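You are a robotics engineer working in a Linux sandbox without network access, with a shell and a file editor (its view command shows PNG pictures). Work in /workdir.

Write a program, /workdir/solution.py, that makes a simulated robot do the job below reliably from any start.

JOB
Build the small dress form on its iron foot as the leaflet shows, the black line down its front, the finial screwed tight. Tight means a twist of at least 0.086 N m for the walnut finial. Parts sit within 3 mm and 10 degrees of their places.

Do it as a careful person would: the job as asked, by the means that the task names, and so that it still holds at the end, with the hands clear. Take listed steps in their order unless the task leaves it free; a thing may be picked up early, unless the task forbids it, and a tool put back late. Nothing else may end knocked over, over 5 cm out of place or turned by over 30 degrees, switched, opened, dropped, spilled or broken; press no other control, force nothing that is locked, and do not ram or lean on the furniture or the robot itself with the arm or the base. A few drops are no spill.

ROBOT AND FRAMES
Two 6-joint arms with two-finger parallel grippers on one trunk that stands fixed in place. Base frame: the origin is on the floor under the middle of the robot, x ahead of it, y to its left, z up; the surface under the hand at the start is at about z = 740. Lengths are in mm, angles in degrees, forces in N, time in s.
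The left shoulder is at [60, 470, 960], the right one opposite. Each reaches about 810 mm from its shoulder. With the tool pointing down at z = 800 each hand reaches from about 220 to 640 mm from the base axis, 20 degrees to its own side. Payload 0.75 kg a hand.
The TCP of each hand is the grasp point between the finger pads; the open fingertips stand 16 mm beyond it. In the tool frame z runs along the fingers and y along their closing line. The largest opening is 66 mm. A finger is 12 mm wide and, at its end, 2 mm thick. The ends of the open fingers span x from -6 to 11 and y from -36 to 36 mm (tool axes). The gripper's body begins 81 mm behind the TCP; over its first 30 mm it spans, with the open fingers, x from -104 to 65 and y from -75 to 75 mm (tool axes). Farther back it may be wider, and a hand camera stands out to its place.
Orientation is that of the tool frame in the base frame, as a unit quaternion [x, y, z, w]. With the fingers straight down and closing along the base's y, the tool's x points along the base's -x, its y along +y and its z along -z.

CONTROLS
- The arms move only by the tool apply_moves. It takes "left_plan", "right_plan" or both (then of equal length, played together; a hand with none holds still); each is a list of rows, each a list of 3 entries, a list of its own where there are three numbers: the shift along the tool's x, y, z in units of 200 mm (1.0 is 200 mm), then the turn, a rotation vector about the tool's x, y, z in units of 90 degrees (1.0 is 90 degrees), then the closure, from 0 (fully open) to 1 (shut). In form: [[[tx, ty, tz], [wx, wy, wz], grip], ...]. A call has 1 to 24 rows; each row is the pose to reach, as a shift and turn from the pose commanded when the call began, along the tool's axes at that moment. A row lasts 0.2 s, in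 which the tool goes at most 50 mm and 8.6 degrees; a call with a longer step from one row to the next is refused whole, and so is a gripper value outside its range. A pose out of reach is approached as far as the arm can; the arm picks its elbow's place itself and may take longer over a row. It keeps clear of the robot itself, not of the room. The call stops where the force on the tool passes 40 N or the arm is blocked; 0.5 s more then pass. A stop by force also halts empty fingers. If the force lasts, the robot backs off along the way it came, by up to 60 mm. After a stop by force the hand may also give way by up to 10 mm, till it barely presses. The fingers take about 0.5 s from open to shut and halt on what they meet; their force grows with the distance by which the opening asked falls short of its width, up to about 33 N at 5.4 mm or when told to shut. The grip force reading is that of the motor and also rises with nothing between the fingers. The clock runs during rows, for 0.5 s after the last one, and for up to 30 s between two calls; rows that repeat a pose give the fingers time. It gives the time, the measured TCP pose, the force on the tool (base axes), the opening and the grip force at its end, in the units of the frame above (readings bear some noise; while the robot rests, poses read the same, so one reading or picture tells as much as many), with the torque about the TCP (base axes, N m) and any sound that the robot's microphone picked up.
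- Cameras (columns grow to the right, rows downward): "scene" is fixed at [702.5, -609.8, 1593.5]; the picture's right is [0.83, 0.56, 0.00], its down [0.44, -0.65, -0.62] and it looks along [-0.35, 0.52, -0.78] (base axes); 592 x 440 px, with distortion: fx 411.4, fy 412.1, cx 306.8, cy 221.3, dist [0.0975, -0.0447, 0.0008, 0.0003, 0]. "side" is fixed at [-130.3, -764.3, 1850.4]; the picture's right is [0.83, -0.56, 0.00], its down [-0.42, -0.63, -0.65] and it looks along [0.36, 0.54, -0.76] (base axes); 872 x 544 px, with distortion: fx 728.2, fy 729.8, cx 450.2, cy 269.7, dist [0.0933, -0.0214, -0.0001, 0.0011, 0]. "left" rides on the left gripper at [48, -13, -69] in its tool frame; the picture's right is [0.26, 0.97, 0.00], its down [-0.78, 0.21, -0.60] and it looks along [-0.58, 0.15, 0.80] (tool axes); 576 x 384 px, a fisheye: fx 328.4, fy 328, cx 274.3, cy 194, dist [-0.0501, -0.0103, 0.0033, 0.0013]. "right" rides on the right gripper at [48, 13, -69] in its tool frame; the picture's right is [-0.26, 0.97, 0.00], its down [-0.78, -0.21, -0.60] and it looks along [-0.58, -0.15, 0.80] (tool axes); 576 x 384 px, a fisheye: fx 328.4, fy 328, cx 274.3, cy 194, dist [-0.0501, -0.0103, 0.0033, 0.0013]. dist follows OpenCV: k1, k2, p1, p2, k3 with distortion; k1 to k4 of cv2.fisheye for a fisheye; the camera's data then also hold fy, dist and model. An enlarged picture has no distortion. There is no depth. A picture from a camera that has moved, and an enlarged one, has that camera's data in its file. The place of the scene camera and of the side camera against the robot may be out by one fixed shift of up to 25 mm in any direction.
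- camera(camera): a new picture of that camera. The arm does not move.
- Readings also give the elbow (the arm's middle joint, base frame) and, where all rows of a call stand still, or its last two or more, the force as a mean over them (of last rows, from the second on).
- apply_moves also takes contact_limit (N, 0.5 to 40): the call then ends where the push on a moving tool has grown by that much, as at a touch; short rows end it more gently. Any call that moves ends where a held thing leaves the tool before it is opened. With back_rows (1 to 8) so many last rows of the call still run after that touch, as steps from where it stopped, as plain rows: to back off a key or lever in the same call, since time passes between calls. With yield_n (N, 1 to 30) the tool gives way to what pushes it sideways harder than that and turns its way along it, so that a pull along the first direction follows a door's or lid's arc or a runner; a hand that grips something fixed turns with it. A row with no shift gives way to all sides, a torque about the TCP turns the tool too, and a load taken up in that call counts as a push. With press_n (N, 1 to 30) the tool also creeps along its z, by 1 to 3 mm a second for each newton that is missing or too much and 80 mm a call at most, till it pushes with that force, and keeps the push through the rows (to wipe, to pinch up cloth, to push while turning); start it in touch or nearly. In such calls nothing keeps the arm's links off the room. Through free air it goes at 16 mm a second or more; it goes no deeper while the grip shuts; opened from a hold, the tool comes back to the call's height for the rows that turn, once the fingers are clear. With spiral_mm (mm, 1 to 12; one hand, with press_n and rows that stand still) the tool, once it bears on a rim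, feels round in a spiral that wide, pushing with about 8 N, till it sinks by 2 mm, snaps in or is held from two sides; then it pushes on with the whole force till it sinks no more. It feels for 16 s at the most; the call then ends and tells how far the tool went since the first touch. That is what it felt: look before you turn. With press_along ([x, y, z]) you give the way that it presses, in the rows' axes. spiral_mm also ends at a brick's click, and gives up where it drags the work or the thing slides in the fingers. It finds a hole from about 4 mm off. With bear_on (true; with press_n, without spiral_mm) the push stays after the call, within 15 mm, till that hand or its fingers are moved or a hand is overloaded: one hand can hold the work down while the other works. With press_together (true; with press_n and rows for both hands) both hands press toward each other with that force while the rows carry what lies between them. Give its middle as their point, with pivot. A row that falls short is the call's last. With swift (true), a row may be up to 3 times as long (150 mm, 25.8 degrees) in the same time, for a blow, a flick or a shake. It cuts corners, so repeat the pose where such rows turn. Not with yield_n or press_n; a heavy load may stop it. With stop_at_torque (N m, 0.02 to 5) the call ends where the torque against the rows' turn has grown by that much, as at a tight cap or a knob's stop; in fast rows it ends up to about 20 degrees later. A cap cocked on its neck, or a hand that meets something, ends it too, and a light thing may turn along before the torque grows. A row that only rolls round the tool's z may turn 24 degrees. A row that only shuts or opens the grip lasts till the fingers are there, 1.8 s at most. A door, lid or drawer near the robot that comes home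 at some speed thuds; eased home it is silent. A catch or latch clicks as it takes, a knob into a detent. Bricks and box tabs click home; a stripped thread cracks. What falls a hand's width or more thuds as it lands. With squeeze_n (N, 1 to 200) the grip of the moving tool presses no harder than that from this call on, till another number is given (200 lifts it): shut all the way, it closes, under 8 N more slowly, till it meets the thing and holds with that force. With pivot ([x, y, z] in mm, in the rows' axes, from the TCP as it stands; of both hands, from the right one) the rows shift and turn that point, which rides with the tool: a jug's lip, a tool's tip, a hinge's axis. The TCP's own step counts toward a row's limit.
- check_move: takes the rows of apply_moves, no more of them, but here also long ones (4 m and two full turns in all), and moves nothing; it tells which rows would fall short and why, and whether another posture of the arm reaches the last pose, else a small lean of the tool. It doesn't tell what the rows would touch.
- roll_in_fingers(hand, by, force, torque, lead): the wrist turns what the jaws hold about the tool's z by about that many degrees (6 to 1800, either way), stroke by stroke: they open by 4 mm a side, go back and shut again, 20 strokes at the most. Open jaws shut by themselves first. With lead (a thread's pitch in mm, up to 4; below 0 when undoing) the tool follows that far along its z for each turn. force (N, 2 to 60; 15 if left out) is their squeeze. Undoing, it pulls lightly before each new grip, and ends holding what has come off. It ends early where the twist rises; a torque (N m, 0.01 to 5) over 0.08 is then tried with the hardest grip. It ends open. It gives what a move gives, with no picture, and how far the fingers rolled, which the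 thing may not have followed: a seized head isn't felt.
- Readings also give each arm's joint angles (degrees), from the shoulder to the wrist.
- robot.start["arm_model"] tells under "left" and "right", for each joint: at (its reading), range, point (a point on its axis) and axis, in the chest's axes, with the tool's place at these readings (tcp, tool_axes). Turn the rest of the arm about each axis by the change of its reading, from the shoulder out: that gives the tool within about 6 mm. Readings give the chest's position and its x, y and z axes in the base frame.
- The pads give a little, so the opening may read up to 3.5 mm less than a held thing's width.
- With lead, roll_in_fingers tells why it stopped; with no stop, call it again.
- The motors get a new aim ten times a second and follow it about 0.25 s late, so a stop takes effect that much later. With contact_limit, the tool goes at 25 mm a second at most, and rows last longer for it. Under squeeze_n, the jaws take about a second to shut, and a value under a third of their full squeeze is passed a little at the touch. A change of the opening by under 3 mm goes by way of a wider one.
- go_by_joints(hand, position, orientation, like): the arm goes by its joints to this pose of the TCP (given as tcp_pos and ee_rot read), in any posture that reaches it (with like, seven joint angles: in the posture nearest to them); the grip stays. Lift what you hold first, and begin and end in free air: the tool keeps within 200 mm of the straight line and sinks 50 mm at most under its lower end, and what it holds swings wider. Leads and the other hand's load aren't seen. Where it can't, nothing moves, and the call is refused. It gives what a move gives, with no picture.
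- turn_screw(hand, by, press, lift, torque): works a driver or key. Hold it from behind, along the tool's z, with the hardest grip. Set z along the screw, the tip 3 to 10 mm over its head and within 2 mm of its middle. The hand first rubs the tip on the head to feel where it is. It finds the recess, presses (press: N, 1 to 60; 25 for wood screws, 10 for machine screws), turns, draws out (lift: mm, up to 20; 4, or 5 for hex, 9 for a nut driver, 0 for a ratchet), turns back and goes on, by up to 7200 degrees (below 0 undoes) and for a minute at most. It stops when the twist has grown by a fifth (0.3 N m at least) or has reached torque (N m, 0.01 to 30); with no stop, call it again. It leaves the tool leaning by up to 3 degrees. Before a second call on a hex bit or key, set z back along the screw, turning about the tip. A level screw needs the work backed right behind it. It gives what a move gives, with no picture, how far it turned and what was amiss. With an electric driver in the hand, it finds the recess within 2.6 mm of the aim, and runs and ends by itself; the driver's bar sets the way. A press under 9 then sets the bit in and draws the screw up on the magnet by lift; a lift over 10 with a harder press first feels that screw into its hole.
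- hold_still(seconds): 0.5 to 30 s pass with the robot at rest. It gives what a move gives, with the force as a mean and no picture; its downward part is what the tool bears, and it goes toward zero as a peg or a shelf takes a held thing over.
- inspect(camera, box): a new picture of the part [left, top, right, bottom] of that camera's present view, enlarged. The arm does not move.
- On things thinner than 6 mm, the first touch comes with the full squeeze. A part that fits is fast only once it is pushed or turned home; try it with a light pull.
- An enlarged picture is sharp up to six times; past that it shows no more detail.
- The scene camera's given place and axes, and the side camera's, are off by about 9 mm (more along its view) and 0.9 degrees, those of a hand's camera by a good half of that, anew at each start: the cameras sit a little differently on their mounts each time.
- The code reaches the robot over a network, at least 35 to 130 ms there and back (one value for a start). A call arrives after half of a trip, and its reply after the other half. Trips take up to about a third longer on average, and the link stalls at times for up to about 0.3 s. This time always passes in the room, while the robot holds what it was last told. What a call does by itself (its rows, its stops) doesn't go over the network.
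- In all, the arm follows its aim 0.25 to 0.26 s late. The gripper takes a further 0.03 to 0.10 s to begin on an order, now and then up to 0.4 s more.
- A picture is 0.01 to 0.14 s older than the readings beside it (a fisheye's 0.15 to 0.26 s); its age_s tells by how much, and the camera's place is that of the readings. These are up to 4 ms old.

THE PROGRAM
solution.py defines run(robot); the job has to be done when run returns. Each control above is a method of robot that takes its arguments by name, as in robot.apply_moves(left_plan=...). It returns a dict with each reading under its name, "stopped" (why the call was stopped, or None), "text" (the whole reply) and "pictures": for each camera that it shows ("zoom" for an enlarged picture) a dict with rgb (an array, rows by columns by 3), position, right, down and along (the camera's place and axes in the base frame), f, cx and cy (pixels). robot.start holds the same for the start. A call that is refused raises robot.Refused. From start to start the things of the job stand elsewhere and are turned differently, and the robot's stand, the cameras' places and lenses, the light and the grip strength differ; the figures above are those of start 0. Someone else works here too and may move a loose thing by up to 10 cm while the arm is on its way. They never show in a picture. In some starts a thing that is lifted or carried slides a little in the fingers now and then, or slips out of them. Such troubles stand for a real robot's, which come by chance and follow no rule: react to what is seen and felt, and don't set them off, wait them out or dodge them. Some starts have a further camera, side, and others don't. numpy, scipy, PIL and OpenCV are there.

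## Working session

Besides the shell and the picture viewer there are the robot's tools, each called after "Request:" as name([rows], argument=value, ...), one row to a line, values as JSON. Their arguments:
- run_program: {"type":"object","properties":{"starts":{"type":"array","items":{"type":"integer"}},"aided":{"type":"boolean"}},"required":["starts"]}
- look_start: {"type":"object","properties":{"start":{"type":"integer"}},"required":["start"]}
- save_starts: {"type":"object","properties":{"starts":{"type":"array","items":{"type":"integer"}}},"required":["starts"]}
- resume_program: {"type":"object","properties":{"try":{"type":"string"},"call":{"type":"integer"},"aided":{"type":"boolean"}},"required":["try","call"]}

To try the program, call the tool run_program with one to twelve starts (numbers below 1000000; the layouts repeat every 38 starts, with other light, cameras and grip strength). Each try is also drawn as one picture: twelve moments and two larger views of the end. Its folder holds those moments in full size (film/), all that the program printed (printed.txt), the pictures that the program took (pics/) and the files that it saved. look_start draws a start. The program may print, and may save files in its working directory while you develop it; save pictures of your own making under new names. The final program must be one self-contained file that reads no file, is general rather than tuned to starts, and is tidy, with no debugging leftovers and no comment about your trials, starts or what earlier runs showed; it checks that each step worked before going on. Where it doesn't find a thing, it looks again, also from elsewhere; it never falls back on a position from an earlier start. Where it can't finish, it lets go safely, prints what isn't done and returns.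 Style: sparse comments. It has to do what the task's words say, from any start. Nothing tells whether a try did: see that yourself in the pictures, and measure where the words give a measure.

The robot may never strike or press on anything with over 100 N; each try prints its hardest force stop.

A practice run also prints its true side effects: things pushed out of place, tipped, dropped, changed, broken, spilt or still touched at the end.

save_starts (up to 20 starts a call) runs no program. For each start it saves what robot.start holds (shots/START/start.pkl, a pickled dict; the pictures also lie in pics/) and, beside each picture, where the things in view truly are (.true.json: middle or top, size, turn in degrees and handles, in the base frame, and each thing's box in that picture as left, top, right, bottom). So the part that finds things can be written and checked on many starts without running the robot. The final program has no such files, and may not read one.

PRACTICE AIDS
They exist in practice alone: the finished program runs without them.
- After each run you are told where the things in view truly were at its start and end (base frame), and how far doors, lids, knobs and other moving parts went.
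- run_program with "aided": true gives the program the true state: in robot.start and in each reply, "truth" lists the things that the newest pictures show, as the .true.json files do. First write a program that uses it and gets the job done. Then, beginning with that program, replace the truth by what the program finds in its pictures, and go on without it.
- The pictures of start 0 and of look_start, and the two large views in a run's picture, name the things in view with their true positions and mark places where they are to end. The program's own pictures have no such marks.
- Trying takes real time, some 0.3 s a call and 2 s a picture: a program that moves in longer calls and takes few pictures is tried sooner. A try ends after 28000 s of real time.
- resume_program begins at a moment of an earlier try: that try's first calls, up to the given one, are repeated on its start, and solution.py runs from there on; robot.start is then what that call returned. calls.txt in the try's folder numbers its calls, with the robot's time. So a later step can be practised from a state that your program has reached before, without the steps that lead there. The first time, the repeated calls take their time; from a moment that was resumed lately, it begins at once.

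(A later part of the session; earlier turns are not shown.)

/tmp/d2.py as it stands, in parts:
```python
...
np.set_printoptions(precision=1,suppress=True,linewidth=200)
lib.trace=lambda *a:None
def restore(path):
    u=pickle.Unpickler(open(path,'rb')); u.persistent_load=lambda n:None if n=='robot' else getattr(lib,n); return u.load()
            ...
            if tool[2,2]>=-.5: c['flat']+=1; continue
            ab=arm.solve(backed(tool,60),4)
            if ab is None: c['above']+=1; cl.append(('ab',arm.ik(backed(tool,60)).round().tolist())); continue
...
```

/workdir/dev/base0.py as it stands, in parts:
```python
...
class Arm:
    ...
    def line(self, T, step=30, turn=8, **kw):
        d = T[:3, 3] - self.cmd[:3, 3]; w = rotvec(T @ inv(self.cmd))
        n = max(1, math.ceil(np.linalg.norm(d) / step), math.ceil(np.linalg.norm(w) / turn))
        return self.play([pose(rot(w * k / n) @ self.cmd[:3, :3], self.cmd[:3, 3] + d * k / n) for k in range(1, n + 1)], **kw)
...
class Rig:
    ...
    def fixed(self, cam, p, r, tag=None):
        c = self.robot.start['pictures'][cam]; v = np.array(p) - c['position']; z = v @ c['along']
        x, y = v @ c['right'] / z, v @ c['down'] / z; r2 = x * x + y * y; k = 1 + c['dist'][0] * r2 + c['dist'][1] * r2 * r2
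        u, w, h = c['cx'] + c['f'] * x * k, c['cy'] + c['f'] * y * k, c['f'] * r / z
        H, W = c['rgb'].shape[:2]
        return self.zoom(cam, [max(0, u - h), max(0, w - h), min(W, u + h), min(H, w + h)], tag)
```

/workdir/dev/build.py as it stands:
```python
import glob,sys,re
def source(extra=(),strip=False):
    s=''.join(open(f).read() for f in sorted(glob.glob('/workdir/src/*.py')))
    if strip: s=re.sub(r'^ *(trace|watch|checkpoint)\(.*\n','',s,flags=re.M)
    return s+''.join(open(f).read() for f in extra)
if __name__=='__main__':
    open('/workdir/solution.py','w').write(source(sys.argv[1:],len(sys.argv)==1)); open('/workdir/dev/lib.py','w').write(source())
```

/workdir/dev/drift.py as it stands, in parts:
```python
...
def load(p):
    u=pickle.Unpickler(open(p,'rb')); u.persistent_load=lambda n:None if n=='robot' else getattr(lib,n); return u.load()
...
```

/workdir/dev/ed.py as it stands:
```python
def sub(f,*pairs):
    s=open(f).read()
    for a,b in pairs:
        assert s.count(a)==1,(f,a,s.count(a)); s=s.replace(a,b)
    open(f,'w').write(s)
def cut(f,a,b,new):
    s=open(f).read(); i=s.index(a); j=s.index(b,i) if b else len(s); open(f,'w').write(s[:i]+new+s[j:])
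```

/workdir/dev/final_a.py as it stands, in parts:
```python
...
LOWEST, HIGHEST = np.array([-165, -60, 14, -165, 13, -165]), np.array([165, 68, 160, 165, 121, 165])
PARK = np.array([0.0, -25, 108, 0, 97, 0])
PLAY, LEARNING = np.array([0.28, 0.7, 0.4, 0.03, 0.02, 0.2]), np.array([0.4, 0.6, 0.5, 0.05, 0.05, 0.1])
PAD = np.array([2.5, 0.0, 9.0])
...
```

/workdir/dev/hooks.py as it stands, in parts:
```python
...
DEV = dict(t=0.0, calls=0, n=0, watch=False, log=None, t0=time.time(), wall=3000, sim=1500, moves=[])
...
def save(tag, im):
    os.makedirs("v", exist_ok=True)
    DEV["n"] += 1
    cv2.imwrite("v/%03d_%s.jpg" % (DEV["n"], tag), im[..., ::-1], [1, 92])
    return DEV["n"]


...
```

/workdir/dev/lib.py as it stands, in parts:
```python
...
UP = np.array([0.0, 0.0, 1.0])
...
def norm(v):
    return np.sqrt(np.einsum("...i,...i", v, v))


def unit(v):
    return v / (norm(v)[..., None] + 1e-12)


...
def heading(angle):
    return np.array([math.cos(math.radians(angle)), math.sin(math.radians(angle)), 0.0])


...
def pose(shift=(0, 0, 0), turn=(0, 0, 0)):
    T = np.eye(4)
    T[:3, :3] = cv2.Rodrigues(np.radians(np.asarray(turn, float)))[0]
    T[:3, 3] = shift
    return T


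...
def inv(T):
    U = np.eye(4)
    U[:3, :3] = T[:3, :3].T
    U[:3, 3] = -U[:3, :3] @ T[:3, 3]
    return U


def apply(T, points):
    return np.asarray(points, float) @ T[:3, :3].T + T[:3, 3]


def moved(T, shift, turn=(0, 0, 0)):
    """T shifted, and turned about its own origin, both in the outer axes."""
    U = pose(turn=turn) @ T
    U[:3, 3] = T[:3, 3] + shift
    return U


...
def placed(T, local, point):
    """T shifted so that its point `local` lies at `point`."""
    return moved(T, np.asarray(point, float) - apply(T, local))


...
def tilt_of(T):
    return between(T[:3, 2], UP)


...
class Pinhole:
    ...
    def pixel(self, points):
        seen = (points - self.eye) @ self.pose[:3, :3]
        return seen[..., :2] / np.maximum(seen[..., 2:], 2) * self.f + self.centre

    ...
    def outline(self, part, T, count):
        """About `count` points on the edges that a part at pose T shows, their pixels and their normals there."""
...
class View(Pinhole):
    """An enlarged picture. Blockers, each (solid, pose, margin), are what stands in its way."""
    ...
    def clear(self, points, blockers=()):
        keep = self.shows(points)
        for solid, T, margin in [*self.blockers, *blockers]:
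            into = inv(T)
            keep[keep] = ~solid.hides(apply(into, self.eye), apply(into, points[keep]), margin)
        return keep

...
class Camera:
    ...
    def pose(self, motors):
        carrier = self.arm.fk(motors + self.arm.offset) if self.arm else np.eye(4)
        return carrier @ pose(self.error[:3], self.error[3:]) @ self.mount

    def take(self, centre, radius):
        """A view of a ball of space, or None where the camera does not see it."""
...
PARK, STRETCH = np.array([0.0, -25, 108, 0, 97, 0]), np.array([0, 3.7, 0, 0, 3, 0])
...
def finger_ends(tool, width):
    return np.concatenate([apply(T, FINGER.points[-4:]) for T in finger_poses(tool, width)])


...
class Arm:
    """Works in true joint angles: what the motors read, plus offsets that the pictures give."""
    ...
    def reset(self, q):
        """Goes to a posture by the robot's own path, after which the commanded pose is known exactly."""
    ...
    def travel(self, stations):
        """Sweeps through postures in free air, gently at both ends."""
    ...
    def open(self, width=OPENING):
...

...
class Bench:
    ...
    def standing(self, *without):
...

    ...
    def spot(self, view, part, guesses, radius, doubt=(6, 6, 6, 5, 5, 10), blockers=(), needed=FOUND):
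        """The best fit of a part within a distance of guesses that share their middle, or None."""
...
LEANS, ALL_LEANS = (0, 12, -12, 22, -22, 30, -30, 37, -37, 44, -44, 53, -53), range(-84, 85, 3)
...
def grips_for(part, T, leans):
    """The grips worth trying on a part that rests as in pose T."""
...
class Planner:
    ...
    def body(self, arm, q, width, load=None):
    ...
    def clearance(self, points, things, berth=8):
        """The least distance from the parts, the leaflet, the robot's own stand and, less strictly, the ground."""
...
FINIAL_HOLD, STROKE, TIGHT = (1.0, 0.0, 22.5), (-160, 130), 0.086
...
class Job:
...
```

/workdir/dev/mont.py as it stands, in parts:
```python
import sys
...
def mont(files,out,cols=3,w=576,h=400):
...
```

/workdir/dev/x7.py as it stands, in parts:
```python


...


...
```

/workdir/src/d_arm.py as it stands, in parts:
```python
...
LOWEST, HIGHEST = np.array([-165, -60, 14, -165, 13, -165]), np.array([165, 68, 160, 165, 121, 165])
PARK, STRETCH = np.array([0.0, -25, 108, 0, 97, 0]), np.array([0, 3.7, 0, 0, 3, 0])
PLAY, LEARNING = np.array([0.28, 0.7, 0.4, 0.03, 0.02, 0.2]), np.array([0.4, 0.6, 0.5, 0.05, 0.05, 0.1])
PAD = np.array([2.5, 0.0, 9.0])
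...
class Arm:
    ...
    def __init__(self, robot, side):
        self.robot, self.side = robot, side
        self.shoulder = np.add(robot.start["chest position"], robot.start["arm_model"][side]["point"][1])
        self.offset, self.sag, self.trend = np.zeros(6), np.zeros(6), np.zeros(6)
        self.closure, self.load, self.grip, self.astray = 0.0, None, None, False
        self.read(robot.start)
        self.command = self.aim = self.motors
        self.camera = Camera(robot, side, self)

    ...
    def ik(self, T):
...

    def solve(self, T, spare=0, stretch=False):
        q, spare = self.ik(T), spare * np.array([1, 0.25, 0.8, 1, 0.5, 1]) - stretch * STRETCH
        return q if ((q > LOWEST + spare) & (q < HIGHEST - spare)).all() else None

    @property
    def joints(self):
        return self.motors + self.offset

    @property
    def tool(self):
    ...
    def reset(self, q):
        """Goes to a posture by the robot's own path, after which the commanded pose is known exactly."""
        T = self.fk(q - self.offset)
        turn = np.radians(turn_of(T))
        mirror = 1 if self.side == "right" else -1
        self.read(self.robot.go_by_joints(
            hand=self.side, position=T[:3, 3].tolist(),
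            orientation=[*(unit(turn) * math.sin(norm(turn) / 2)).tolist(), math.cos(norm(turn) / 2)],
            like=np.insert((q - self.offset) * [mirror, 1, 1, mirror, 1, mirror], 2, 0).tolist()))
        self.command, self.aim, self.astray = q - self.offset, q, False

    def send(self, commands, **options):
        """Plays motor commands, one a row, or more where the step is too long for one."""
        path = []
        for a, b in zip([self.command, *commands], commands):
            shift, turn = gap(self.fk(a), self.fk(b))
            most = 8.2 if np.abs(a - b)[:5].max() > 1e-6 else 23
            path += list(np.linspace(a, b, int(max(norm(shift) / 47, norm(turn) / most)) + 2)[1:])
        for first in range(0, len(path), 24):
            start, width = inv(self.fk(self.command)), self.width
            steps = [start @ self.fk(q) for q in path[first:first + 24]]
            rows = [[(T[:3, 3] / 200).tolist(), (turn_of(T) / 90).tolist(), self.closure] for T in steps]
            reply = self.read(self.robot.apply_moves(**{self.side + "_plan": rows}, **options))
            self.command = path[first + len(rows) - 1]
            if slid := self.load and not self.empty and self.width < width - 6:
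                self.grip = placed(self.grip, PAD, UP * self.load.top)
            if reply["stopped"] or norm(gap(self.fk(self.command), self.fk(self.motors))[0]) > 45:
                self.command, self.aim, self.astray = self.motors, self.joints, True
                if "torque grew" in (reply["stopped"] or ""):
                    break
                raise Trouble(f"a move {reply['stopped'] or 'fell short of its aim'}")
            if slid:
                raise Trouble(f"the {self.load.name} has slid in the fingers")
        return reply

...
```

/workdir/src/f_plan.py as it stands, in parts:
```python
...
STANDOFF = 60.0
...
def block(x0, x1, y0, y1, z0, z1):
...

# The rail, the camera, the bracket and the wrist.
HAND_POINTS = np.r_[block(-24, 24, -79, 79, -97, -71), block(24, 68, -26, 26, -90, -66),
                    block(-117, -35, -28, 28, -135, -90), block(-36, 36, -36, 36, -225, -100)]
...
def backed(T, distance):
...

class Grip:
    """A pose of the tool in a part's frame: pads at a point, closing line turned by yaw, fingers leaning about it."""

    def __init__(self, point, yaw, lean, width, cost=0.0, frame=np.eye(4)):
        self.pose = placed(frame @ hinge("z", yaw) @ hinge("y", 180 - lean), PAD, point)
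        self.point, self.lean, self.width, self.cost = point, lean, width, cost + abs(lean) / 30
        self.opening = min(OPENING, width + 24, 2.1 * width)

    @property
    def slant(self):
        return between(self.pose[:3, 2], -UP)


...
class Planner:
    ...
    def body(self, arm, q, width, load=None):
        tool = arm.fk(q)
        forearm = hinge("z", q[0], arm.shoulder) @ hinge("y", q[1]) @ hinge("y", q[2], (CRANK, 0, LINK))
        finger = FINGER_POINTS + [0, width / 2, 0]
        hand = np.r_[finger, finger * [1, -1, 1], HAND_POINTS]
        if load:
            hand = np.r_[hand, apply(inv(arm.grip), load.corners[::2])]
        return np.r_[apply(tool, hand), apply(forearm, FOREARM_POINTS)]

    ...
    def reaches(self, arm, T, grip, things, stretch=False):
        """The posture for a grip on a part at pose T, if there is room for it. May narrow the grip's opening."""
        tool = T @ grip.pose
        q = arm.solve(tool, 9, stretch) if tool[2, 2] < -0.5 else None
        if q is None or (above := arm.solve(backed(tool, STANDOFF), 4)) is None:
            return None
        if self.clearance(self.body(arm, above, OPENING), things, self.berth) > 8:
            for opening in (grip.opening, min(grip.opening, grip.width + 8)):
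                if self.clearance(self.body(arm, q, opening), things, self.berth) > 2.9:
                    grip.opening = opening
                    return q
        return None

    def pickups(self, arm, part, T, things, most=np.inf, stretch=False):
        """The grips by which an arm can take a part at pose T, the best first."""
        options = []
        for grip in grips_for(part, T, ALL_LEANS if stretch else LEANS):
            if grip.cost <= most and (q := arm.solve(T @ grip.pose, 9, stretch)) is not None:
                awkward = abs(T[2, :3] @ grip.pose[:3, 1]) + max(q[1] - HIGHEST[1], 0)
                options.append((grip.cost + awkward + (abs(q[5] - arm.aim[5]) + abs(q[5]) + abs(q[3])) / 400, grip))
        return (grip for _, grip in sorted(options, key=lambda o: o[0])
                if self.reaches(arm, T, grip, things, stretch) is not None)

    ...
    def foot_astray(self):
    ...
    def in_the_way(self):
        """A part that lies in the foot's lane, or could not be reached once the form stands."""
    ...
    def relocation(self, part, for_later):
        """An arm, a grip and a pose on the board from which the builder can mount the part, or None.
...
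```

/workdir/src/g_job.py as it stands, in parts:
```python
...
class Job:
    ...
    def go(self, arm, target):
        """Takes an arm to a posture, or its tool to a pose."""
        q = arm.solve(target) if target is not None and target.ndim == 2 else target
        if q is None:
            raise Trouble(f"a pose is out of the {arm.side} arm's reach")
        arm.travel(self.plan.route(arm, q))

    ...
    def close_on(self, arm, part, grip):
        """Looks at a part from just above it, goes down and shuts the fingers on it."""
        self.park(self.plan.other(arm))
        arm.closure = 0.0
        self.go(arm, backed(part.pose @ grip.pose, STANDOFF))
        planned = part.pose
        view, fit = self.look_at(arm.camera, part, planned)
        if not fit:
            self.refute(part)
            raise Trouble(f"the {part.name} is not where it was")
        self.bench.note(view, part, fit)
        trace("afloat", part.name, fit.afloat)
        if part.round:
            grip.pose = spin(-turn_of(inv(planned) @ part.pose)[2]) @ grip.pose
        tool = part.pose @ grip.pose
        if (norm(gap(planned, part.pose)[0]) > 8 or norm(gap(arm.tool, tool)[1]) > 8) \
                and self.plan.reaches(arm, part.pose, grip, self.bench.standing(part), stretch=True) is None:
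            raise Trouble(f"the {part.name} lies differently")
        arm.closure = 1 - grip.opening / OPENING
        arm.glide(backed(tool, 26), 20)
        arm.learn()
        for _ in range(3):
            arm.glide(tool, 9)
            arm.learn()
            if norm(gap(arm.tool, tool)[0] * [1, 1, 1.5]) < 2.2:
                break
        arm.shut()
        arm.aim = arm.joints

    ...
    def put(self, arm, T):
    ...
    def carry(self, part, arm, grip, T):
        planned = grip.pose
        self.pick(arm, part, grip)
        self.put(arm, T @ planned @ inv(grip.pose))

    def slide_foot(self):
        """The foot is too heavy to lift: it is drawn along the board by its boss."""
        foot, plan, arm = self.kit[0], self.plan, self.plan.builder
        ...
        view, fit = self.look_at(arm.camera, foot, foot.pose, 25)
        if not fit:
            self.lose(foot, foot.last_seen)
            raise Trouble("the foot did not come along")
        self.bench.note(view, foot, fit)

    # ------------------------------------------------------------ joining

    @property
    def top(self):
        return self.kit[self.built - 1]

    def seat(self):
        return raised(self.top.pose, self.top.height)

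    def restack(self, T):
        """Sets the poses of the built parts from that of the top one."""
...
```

```bash
cd /workdir && python3 - <<'EOF'
import sys; sys.path.insert(0,'dev')
from ed import *
cut('src/d_arm.py','    def solve(','    @property','''    def solve(self, T, spare=0, stretch=False):
        """The posture for a pose, or None. A stretch takes the shoulder to its stop and nearly straightens the wrist."""
        q, spare = self.ik(T), spare * np.array([1, 0.25, 0.8, 1, 0.5, 1])
        low, high = LOWEST + spare, HIGHEST - spare
        if stretch:
            high[1], low[4] = 69.5, 7
        return q if ((q > low) & (q < high)).all() else None

''')
sub('src/d_arm.py',('''PARK, STRETCH = np.array([0.0, -25, 108, 0, 97, 0]), np.array([0, 3.7, 0, 0, 3, 0])
''','''PARK = np.array([0.0, -25, 108, 0, 97, 0])
'''),('A stretch takes the shoulder to its stop and nearly straightens the wrist.','At a stretch, the shoulder nears its stop and the wrist straightens.'))
sub('src/f_plan.py',('(above := arm.solve(backed(tool, STANDOFF), 4))','(above := arm.solve(backed(tool, STANDOFF), 4, stretch))'),
('max(q[1] - HIGHEST[1], 0)','norm(q - q.clip(LOWEST, HIGHEST))'))
sub('src/g_job.py',('q = arm.solve(target) if','q = arm.solve(target, stretch=True) if'))
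EOF
python3 dev/build.py dev/hooks.py dev/x7.py dev/x9.py; python3 /tmp/d2.py | grep -v "^    " | cut -c1-600
cat > /tmp/d3.py <<'EOF'
import sys; sys.path.insert(0,'/tmp')
from d2 import *
import time
fs=sorted(glob.glob('/workdir/runs/028_start20/state/*'))
for f in fs[1:4]:
  for dx in (0,3,6):
    j=restore(f); pl=j.plan; j.kit[11].pose=moved(j.kit[11].pose,heading(38)*dx); t=time.time(); b=pl.in_the_way(); m=pl.relocation(j.kit[11],True)
    print(f[-14:],dx,j.built,pl.foot_astray(),b and b.name,m and (m[0].side,m[1].lean,m[2][:3,3],round(tilt_of(m[2])),m[0].ik(j.kit[11].pose@m[1].pose)),round(time.time()-t,1))
EOF
python3 /tmp/d3.py
```

```text
== /0038_step.pkl ring [636. -16. 749.] tilt 28 axis bearing -2 [('foot', array([526.,  -9., 751.])), ('neck', array([650., -99., 742.]))]
left False {'ik': 1368} []
right True {'ik': 1357, 'flat': 4, 'above': 4, 'clear': 3} [('ab', [39.0, 53.0, 73.0, -109.0, 4.0, -52.0]), (-78, 78, (-13.3), (-43.5), [34.0, 69.0, 51.0, 84.0, 15.0, 110.0]), ('ab', [39.0, 53.0, 71.0, -33.0, 5.0, -128.0]), (-75, 75, (-3.4), (-36.2), [34.0, 69.0, 48.0, 66.0, 17.0, 127.0]), ('ab', [39.0, 53.0, 70.0, -27.0, 5.0, 46.0]), ('ab', [39.0, 53.0, 72.0, -98.0, 4.0, 117.0]), (78, 78, (11.4), (-11.8), [34.0, 69.0, 50.0, 80.0, 15.0, -66.0])]
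== /0436_step.pkl ring [633. -20. 749.] tilt 28 axis bearing -1 []
left False {'ik': 1368} []
right True {'ik': 1357, 'flat': 4, 'clear': 4, 'above': 3} [(-78, 78, (-12.8), (-42.7), [33.0, 68.0, 52.0, 85.0, 17.0, 108.0]), (-75, 75, (-14.8), (-35.3), [33.0, 69.0, 49.0, 69.0, 19.0, 124.0]), ('ab', [37.0, 53.0, 68.0, 5.0, 10.0, 13.0]), ('ab', [38.0, 53.0, 71.0, -5.0, 4.0, 23.0]), (75, 75, (-14.7), (-15.8), [33.0, 69.0, 48.0, 66.0, 20.0, -53.0]), ('ab', [38.0, 52.0, 74.0, -120.0, 2.0, 138.0]), (78, 78, (-15.7), (-14.5), [33.0, 69.0, 51.0, 81.0, 17.0, -69.0])]
/0038_step.pkl 0 1 True neck None 0.9
/0038_step.pkl 3 1 True neck None 0.8
/0038_step.pkl 6 1 True neck None 0.8
/0052_step.pkl 0 1 True None None 0.8
/0052_step.pkl 3 1 True None None 0.9
/0052_step.pkl 6 1 True None None 0.9
/0064_step.pkl 0 1 False None None 0.8
/0064_step.pkl 3 1 False None None 0.8
/0064_step.pkl 6 1 False None None 0.8
```

```bash
cd /workdir && python3 - <<'EOF'
import sys; sys.path.insert(0,'dev')
from ed import *
sub('src/d_arm.py',('69.5, 7','69.5, 11'))
sub('src/f_plan.py',('(above := arm.solve(backed(tool, STANDOFF), 4, stretch))','(above := standoff(arm, tool))'),
('''class Grip:
''','''def standoff(arm, tool):
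    """The posture from which to approach a pose: straight behind it, or a little steeper."""
    poses = [backed(moved(tool, 0, unit(np.cross(UP, tool[:3, 2])) * steeper), STANDOFF) for steeper in (0, 7)]
    return next((q for T in poses[:1 + (tool[2, 2] > -0.85)] if (q := arm.solve(T, 4)) is not None), None)


class Grip:
'''))
sub('src/g_job.py',('q = arm.solve(target, stretch=True) if','q = arm.solve(target) if'),
('self.go(arm, backed(part.pose @ grip.pose, STANDOFF))','self.go(arm, standoff(arm, part.pose @ grip.pose))'))
EOF
python3 dev/build.py dev/hooks.py dev/x7.py dev/x9.py; python3 /tmp/d3.py
```

```text
/0038_step.pkl 0 1 True neck None 0.8
/0038_step.pkl 3 1 True neck None 0.8
/0038_step.pkl 6 1 True neck None 0.9
/0052_step.pkl 0 1 True None None 1.0
/0052_step.pkl 3 1 True None None 0.9
/0052_step.pkl 6 1 True None None 0.8
/0064_step.pkl 0 1 False None None 0.8
/0064_step.pkl 3 1 False None None 0.8
/0064_step.pkl 6 1 False None None 0.8
```

```bash
cd /workdir && sed -i 's/ab=arm.solve(backed(tool,60),4)/ab=standoff(arm,tool)/' /tmp/d2.py && python3 /tmp/d2.py | grep -v "^    " | cut -c1-700; cat > /tmp/d4.py <<'EOF'
import sys; sys.path.insert(0,'/tmp')
from d2 import *
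fs=sorted(glob.glob('/workdir/runs/028_start20/state/*'))
j=restore(fs[1]); arm=j.arms[1]; part=j.kit[11]; T=part.pose
for g in grips_for(part,T,ALL_LEANS):
    tool=T@g.pose; q=arm.solve(tool,9,True)
    if q is not None: print(g.lean,q,round(tool[2,2],2),[arm.ik(backed(moved(tool, 0, unit(np.cross(UP, tool[:3, 2])) * s), 60))[3:5] for s in (0,7,12)])
EOF
python3 /tmp/d4.py
```

```text
== /0038_step.pkl ring [636. -16. 749.] tilt 28 axis bearing -2 [('foot', array([526.,  -9., 751.])), ('neck', array([650., -99., 742.]))]
left False {'ik': 1368} []
right True {'ik': 1359, 'flat': 4, 'clear': 5} [(-78, 78, (-13.3), (-43.5), [34.0, 69.0, 51.0, 84.0, 15.0, 110.0]), (-75, 75, (26.2), (-24.2), [39.0, 68.0, 47.0, -11.0, 13.0, -151.0]), (-75, 75, (-3.4), (-36.2), [34.0, 69.0, 48.0, 66.0, 17.0, 127.0]), (75, 75, (25.7), (-7.0), [39.0, 69.0, 46.0, -9.0, 14.0, 28.0]), (78, 78, (11.4), (-11.8), [34.0, 69.0, 50.0, 80.0, 15.0, -66.0])]
== /0436_step.pkl ring [633. -20. 749.] tilt 28 axis bearing -1 []
left False {'ik': 1368} []
right True {'ik': 1358, 'flat': 4, 'clear': 6} [(-78, 78, (-12.8), (-42.7), [33.0, 68.0, 52.0, 85.0, 17.0, 108.0]), (-75, 75, (-14.8), (-35.3), [33.0, 69.0, 49.0, 69.0, 19.0, 124.0]), (72, 72, (-7.1), (-14.8), [38.0, 68.0, 44.0, 3.0, 18.0, 15.0]), (75, 75, (-7.4), (-12.4), [38.0, 67.0, 48.0, -2.0, 13.0, 19.0]), (75, 75, (-14.7), (-15.8), [33.0, 69.0, 48.0, 66.0, 20.0, -53.0]), (78, 78, (-15.7), (-14.5), [33.0, 69.0, 51.0, 81.0, 17.0, -69.0])]
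-84 [ 34.4  69.1  54.7 122.7  15.3  71.5] -0.42 [array([141.3,  23.1]), array([115.2,  14.3]), array([76.3, 12.2])]
-81 [ 34.1  69.   52.9 103.9  14.3  89.9] -0.46 [array([129.6,  20. ]), array([92.4, 13.8]), array([55.6, 15.2])]
-78 [ 33.9  69.1  50.7  83.8  14.9 109.8] -0.5 [array([114.3,  17.9]), array([70.7, 15.3]), array([42.4, 19.6])]
-75 [  38.7   68.4   47.1  -10.8   12.8 -150.5] -0.62 [array([-33.2,   4.7]), array([-7.3, 17.8]), array([-4.2, 28.3])]
-75 [ 33.6  69.5  48.   66.4  17.2 127.1] -0.55 [array([96. , 17.2]), array([54.4, 18.7]), array([34. , 24.7])]
75 [38.5 68.7 45.6 -9.4 13.9 28. ] -0.62 [array([-26.7,   5.5]), array([-6.6, 18.8]), array([-3.8, 29.4])]
78 [ 33.7  69.2  49.6  80.   15.1 -66.3] -0.5 [array([111.5,  17.6]), array([67.5, 15.8]), array([40.7, 20.4])]
81 [ 34.   69.   52.  100.1  14.2 -86.2] -0.46 [array([127.5,  19.6]), array([88.7, 13.8]), array([53. , 15.9])]
84 [  34.3   69.    53.9  119.7   15.  -105.6] -0.42 [array([139.8,  22.6]), array([111.9,  14.1]), array([72.5, 12.6])]
```

```bash
cd /workdir && cat > /tmp/d4.py <<'EOF'
import sys; sys.path.insert(0,'/tmp')
from d2 import *
fs=sorted(glob.glob('/workdir/runs/028_start20/state/*'))
for k in (1,3):
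  j=restore(fs[k]); arm=j.arms[1]; part=j.kit[11]; T=part.pose; pl=j.plan
  for g in grips_for(part,T,ALL_LEANS):
    tool=T@g.pose; q=arm.solve(tool,9,True)
    if q is not None and tool[2,2]<-.56:
        P=pl.body(arm,q,g.width+8)
        c=[pl.clearance(p[None],[]) for p in P]; i=np.argmin(c)
        print(g.lean,q,'ground',round(c[i],1),P[i],apply(inv(tool),P[i]),[(p.name,round(pl.clearance(P,[(p,U)]),1)) for p,U in j.bench.standing(part) if pl.clearance(P,[(p,U)])<c[i]])
EOF
python3 /tmp/d4.py
```

```text
-75 [  38.7   68.4   47.1  -10.8   12.8 -150.5] ground -24.2 [511.7 -99.3 723.8] [-117.   28.  -90.] []
75 [38.5 68.7 45.6 -9.4 13.9 28. ] ground 2.1 [561.3 -80.9 750.1] [ 68. -26. -66.] [('foot', np.float64(-7.0))]
-75 [  38.7   68.4   47.1  -10.8   12.8 -150.5] ground -24.2 [511.7 -99.3 723.8] [-117.   28.  -90.] []
75 [38.5 68.7 45.6 -9.4 13.9 28. ] ground 2.1 [561.3 -80.9 750.1] [ 68. -26. -66.] []
```

```bash
cd /workdir && cat > dev/x8.py <<'EOF'


def _main(robot):
    job = Job(robot)
    for a in job.arms:
        a.reset(PARK)
    arm = job.arms[1]
    cam = job.fixed[0]
    arm.travel([np.array([15, 10, 75, 0, 35, 0.])])
    for roll in (0, 90, 150, -90):
        arm.travel([np.array([15, 10, 75, 0, 35, roll])])
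        view = cam.take(apply(arm.tool, (0, 0, -70)), 135)
        im = np.ascontiguousarray(view.rgb).copy()
        im = (255 * (im / 255.) ** 0.55).astype(np.uint8)
        for b, col in (((24, 68, -26, 26, -90, -66), (0, 255, 0)), ((-24, 24, -79, 79, -97, -71), (255, 0, 255)), ((-117, -35, -28, 28, -135, -90), (0, 255, 255))):
            P = np.array(list(itertools.product(b[:2], b[2:4], b[4:])), float)
            px = view.pixel(apply(arm.tool, P)).round().astype(int)
            for i in range(8):
                for k in (1, 2, 4):
                    if not i & k:
                        cv2.line(im, tuple(px[i].tolist()), tuple(px[i | k].tolist()), col, 1)
        for p in view.pixel(np.r_[finger_ends(arm.tool, 66), apply(arm.tool, [(48, 13, -69)])]).round().astype(int):
            cv2.circle(im, tuple(p.tolist()), 2, (255, 0, 0), -1)
        save("hand", im)


DEV["main"] = _main
EOF
python3 dev/build.py dev/hooks.py dev/x8.py
```

```text
(no output)
```

Request:
run_program(starts=[0], aided=true)

```text
start 0: the program ran to its end; ended at 22 s after 12 calls; force stops 0; side effects: none; picture: runs/029_start0/film.png
truly, at the start (base frame, mm): black iron foot middle [522.0, -60.0, 763.0], turned -90.0 degrees; walnut column middle [375.0, 62.0, 781.0], turned 30.0 degrees; walnut hem plate middle [406.0, 267.0, 760.0], turned 85.0 degrees; linen hem section middle [433.0, -435.0, 765.0], turned 43.0 degrees; linen hip section middle [480.0, 83.0, 765.0], turned -113.0 degrees; linen belly section middle [578.0, -378.0, 765.0], turned 178.0 degrees; linen waist section middle [315.0, 297.0, 765.0], turned 48.0 degrees; linen rib section middle [597.0, -228.0, 765.0], turned -24.0 degrees; linen bust section middle [306.0,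 53.0, 765.0], turned 85.0 degrees; linen shoulder section middle [353.0, -269.0, 765.0], turned -22.0 degrees; linen neck middle [551.0, -305.0, 769.0], turned 177.0 degrees; silver neck ring middle [373.0, -58.0, 754.0], turned -175.0 degrees; walnut finial middle [427.0, -23.0, 761.0], turned 56.0 degrees; dress form work board middle [462.0, -60.0, 744.0], turned -90.0 degrees
truly, at the end (base frame, mm): black iron foot middle [522.0, -60.0, 763.0], turned -90.0 degrees; walnut column middle [375.0, 62.0, 781.0], turned 30.0 degrees; walnut hem plate middle [406.0, 267.0, 760.0], turned 85.0 degrees; linen hem section middle [433.0, -435.0, 765.0], turned 43.0 degrees; linen hip section middle [480.0, 83.0, 765.0], turned -113.0 degrees; linen belly section middle [578.0, -378.0, 765.0], turned 178.0 degrees; linen waist section middle [315.0, 297.0, 765.0], turned 48.0 degrees; linen rib section middle [597.0, -228.0, 765.0], turned -24.0 degrees; linen bust section middle [306.0, 53.0, 765.0], turned 85.0 degrees; linen shoulder section middle [353.0, -269.0, 765.0], turned -22.0 degrees; linen neck middle [551.0, -305.0, 769.0], turned 177.0 degrees; silver neck ring middle [373.0, -58.0, 754.0], turned -175.0 degrees; walnut finial middle [427.0, -23.0, 761.0], turned 56.0 degrees; dress form leaflet middle [802.0, -102.0, 873.0], turned -91.0 degrees
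```

```bash
cd /workdir && python3 dev/mont.py 2 700 600 $(ls -d runs/029_start0)/v/*hand.jpg
```

```text
(no output)
```

View /tmp/m.png

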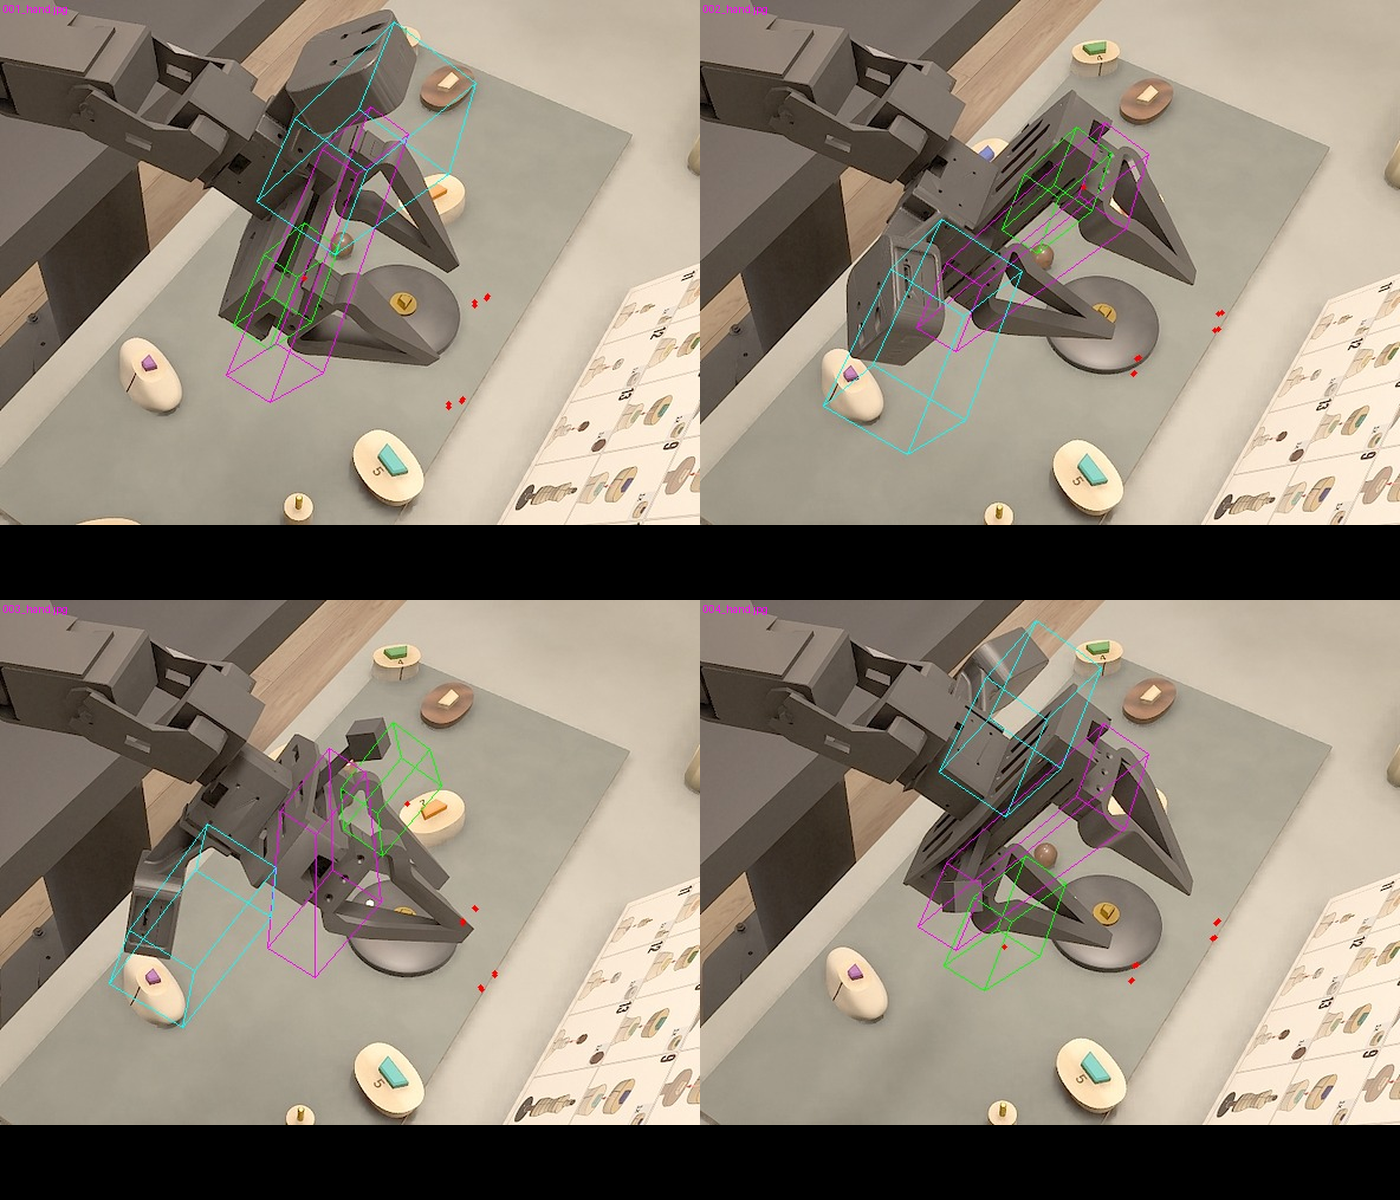

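```bash
cd /workdir && python3 - <<'EOF'
import sys; sys.path.insert(0,'dev')
from ed import *
sub('src/d_arm.py',('''        self.robot, self.side = robot, side
''','''        self.robot, self.side, self.mirror = robot, side, 1 if side == "right" else -1
'''),('''        mirror = 1 if self.side == "right" else -1
''',''),('[mirror, 1, 1, mirror, 1, mirror]','[self.mirror, 1, 1, self.mirror, 1, self.mirror]'))
sub('src/f_plan.py',('block(24, 68, -26, 26, -90, -66)','block(36, 68, 2, 27, -90, -66)'),
('# The rail, the camera, the bracket and the wrist.',"# The right hand's rail, camera, bracket and wrist."),
('finger * [1, -1, 1], HAND_POINTS]','finger * [1, -1, 1], HAND_POINTS * [1, arm.mirror, 1]]'))
EOF
python3 dev/build.py dev/hooks.py dev/x7.py dev/x9.py; python3 /tmp/d3.py; python3 /tmp/d4.py
```

```text
Traceback (most recent call last):
  File "/tmp/d3.py", line 7, in <module>
    j=restore(f); pl=j.plan; j.kit[11].pose=moved(j.kit[11].pose,heading(38)*dx); t=time.time(); b=pl.in_the_way(); m=pl.relocation(j.kit[11],True)
                                                                                                   ~~~~~~~~~~~~~^^
  File "/workdir/dev/lib.py", line 1374, in in_the_way
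    lane = self.lane() if self.foot_astray() else None
           ~~~~~~~~~^^
  File "/workdir/dev/lib.py", line 1367, in lane
    foot, grip = self.bench.kit[0], self.hauling_grip()
                                    ~~~~~~~~~~~~~~~~~^^
  File "/workdir/dev/lib.py", line 1361, in hauling_grip
    if self.reaches(self.builder, foot.pose, grip, []) is not None:
       ~~~~~~~~~~~~^^^^^^^^^^^^^^^^^^^^^^^^^^^^^^^^^^^
  File "/workdir/dev/lib.py", line 1267, in reaches
    if self.clearance(self.body(arm, above, OPENING), things, self.berth) > 8:
                      ~~~~~~~~~^^^^^^^^^^^^^^^^^^^^^
  File "/workdir/dev/lib.py", line 1146, in body
    hand = np.r_[finger, finger * [1, -1, 1], HAND_POINTS * [1, arm.mirror, 1]]
                                                                ^^^^^^^^^^
AttributeError: 'Arm' object has no attribute 'mirror'
Traceback (most recent call last):
  File "/tmp/d4.py", line 9, in <module>
    P=pl.body(arm,q,g.width+8)
  File "/workdir/dev/lib.py", line 1146, in body
    hand = np.r_[finger, finger * [1, -1, 1], HAND_POINTS * [1, arm.mirror, 1]]
                                                                ^^^^^^^^^^
AttributeError: 'Arm' object has no attribute 'mirror'
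```

```bash
cd /workdir && sed -i 's/^lib.trace=lambda \*a:None/lib.trace=lambda *a:None; Arm.mirror=property(lambda s:1 if s.side=="right" else -1)/' /tmp/d2.py; python3 /tmp/d3.py; python3 /tmp/d4.py
```

```text
/0038_step.pkl 0 1 True neck None 0.6
/0038_step.pkl 3 1 True neck None 0.6
/0038_step.pkl 6 1 True neck None 0.6
/0052_step.pkl 0 1 True None None 0.7
/0052_step.pkl 3 1 True None None 0.7
/0052_step.pkl 6 1 True None None 0.7
/0064_step.pkl 0 1 False ring ('right', 75, array([ 504.7, -336. ,  757. ]), 25, array([38.5, 68.7, 45.6, -9.4, 13.9, 28. ])) 0.9
/0064_step.pkl 3 1 False None None 0.7
/0064_step.pkl 6 1 False None None 0.7
-75 [  38.7   68.4   47.1  -10.8   12.8 -150.5] ground -24.2 [511.7 -99.3 723.8] [-117.   28.  -90.] []
75 [38.5 68.7 45.6 -9.4 13.9 28. ] ground 7.0 [650.5 -32.1 746. ] [  8.  -20.5  16. ] [('foot', np.float64(-7.9))]
-75 [  38.7   68.4   47.1  -10.8   12.8 -150.5] ground -24.2 [511.7 -99.3 723.8] [-117.   28.  -90.] []
75 [38.5 68.7 45.6 -9.4 13.9 28. ] ground 7.0 [650.5 -32.1 746. ] [  8.  -20.5  16. ] []
```

```bash
cd /workdir && python3 - <<'EOF'
import sys; sys.path.insert(0,'dev')
from ed import *
sub('src/d_arm.py',('69.5, 11','SHOULDER_STOP, 7'),
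('''PARK = np.array([0.0, -25, 108, 0, 97, 0])
''','''PARK, SHOULDER_STOP = np.array([0.0, -25, 108, 0, 97, 0]), 69.4
'''),
('''            self.command = path[first + len(rows) - 1]
''','''            self.command = path[first + len(rows) - 1]
            self.astray |= self.command[1] > SHOULDER_STOP - 0.5
'''))
sub('src/f_plan.py',('''            if grip.cost <= most and (q := arm.solve(T @ grip.pose, 9, stretch)) is not None:
''','''            if stretch and arm.ik(T @ grip.pose)[1] > SHOULDER_STOP:
                grip.pose, grip.cost = backed(grip.pose, 3), grip.cost + 3
            if grip.cost <= most and (q := arm.solve(T @ grip.pose, 9, stretch)) is not None:
'''))
sub('src/g_job.py',('''        self.put(arm, T @ planned @ inv(grip.pose))
''','''        self.put(arm, T @ planned @ inv(grip.pose))
        if arm.astray:
            arm.reset(arm.joints)
'''))
EOF
python3 dev/build.py dev/hooks.py dev/x7.py dev/x9.py; python3 /tmp/d3.py
```

```text
/0038_step.pkl 0 1 True neck None 1.0
/0038_step.pkl 3 1 True neck None 1.0
/0038_step.pkl 6 1 True neck None 0.9
/0052_step.pkl 0 1 True None None 1.1
/0052_step.pkl 3 1 True None None 1.1
/0052_step.pkl 6 1 True None None 1.2
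/0064_step.pkl 0 1 False ring ('right', 75, array([ 504.7, -336. ,  757. ]), 25, array([38.5, 68.7, 45.6, -9.4, 13.9, 28. ])) 1.7
/0064_step.pkl 3 1 False ring ('right', 75, array([ 504.7, -336. ,  757. ]), 25, array([38.5, 68.7, 45.3, -9.2, 14.3, 27.8])) 1.7
/0064_step.pkl 6 1 False None None 1.0
```

```bash
cd /workdir && sed -i 's/for steeper in (0, 7)/for steeper in (0, 10)/' src/f_plan.py && python3 dev/build.py dev/hooks.py dev/x7.py dev/x9.py; python3 /tmp/d3.py | tail -3; cat runs/026_start27/pics/462_zoom.json; echo; cat > /tmp/d5.py <<'EOF'
import sys,json; sys.path.insert(0,'/tmp')
from d2 import *
fs=sorted(glob.glob('/workdir/runs/028_start27/state/*'))
j=restore(fs[-1]); arm=j.plan.builder; fin=j.kit[12]; ring=j.kit[11]; print(j.built,arm.side)
s=pickle.load(open('/workdir/runs/028_start27/start.pkl','rb'))
class R: start=s
del Arm.mirror
a0=Arm(R,'left')
def view(n,run='026'):
    d=json.load(open(f'/workdir/runs/{run}_start27/pics/{n}_zoom.json')); rgb=cv2.imread(f'/workdir/runs/{run}_start27/pics/{n}_zoom.png')[...,::-1]
    C=pose(d['position']); u,_,v=np.linalg.svd(np.c_[d['right'],d['down'],d['along']]); C[:3,:3]=u@v
    arm.motors=arm.ik(C@inv(a0.camera.mount)); arm.width=24.4
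    v=View(dict(d,rgb=rgb),arm.camera,True); v.rgb=rgb; return v
def over(view,items):
    im=(255*(np.ascontiguousarray(view.rgb)/255.)**.6).astype(np.uint8)
    for part,T,col in items:
        p,px,_=view.outline(part,T,260)
        for x,y in np.round(px[view.clear(p)]).astype(int): cv2.circle(im,(int(x),int(y)),1,col,-1)
    return im
ims=[]; fin.pose=None
g0=placed(Grip(UP*15,0,0,25).pose,FINIAL_HOLD,(0,0,0))
v=view(462); print('tool',arm.tool[:3,3],tilt_of(arm.tool))
for d in ([0,0,0],[2,0,0],[-2,0,0],[0,0,2],[0,0,-2],[2,0,-2],[-2,0,2]):
    G=arm.tool@pose(d)@inv(g0); f=j.bench.spot(v,fin,[G],9,(3,3,3,.1,.1,.2)); print(d,f and (round(f.quality,2),apply(inv(arm.tool),f.pose[:3,3]),f.pose[:3,3]))
    if d==[0,0,0] and f: F=f.pose
r=j.bench.spot(v,ring,[ring.pose],12,(2,2,.3,.3,.3,1),[(fin.solids[0],F,1.)]); print('ring',r.quality,r.pose[:3,3]); ring.pose=r.pose; grip=inv(F)@arm.tool
ims.append(over(v,[(fin,F,(0,255,255)),(ring,r.pose,(0,255,0))]))
for n in (463,471,472):
    v=view(n); F=arm.tool@inv(grip); r=j.bench.spot(v,ring,[ring.pose],6,(2,2,.3,.3,.3,1),[(fin.solids[0],F,1.)]); print(n,'fin',F[:3,3],'ring',r.quality,r.pose[:3,3])
    if n<472: ims.append(over(v,[(fin,F,(0,255,255)),(ring,r.pose,(0,255,0))]))
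im=cv2.imread(glob.glob('/workdir/runs/028_start27/v/070*.jpg')[0])[...,::-1]; ims.append((255*(im/255.)**.6).astype(np.uint8))
sys.path.insert(0,'/workdir/dev'); from mont import mont; mont(ims,'/tmp/m.png',2,600,560)
EOF
python3 /tmp/d5.py
```

```text
/0064_step.pkl 0 1 False ring ('right', 75, array([ 504.7, -336. ,  757. ]), 25, array([38.5, 68.7, 45.6, -9.4, 13.9, 28. ])) 1.9
/0064_step.pkl 3 1 False ring ('right', 78, array([ 504.7, -336. ,  757.7]), 28, array([ 38.9,  68.9,  46.9, -20.5,  10.1,  39.1])) 2.5
/0064_step.pkl 6 1 False ring ('right', 78, array([ 504.7, -336. ,  757.7]), 28, array([ 38.9,  68.9,  46.7, -20. ,  10.3,  38.7])) 1.7
{"position": [421.8, 283.8, 1146.8], "right": [0.8992, 0.4374, 0.0119], "down": [0.3424, -0.7204, 0.603], "along": [0.2723, -0.5381, -0.7977], "f": 985.7, "cx": 206.8, "cy": 334.5, "age_s": 0.214}
12 left
tool [ 447.3  241.9 1079.2] 179.39539773299566
[0, 0, 0] (np.float64(0.73), array([ 1.9, -0.2, 21.2]), array([ 446.9,  243.6, 1058. ]))
[2, 0, 0] (np.float64(0.73), array([ 1.9, -0.2, 21.1]), array([ 446.9,  243.6, 1058. ]))
[-2, 0, 0] (np.float64(0.73), array([ 1.9, -0.2, 21.1]), array([ 446.9,  243.6, 1058. ]))
[0, 0, 2] (np.float64(0.73), array([ 2.1, -0.3, 20.8]), array([ 446.7,  243.8, 1058.4]))
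[0, 0, -2] (np.float64(0.73), array([ 1.9, -0.2, 21.2]), array([ 447. ,  243.5, 1058. ]))
[2, 0, -2] (np.float64(0.73), array([ 1.9, -0.2, 21.2]), array([ 447. ,  243.6, 1058. ]))
[-2, 0, 2] (np.float64(0.73), array([ 2.1, -0.3, 20.8]), array([ 446.7,  243.8, 1058.4]))
ring 0.913572484177054 [ 447.1  244.3 1025.4]
463 fin [ 446.9  243.6 1058. ] ring 0.9512923717593073 [ 447.2  244.3 1025.4]
471 fin [ 444.9  246.5 1044.2] ring 0.8078343658961534 [ 443.1  247.5 1025.4]
472 fin [ 444.8  246.5 1044.2] ring 0.811654923844351 [ 443.   247.5 1025.4]
```

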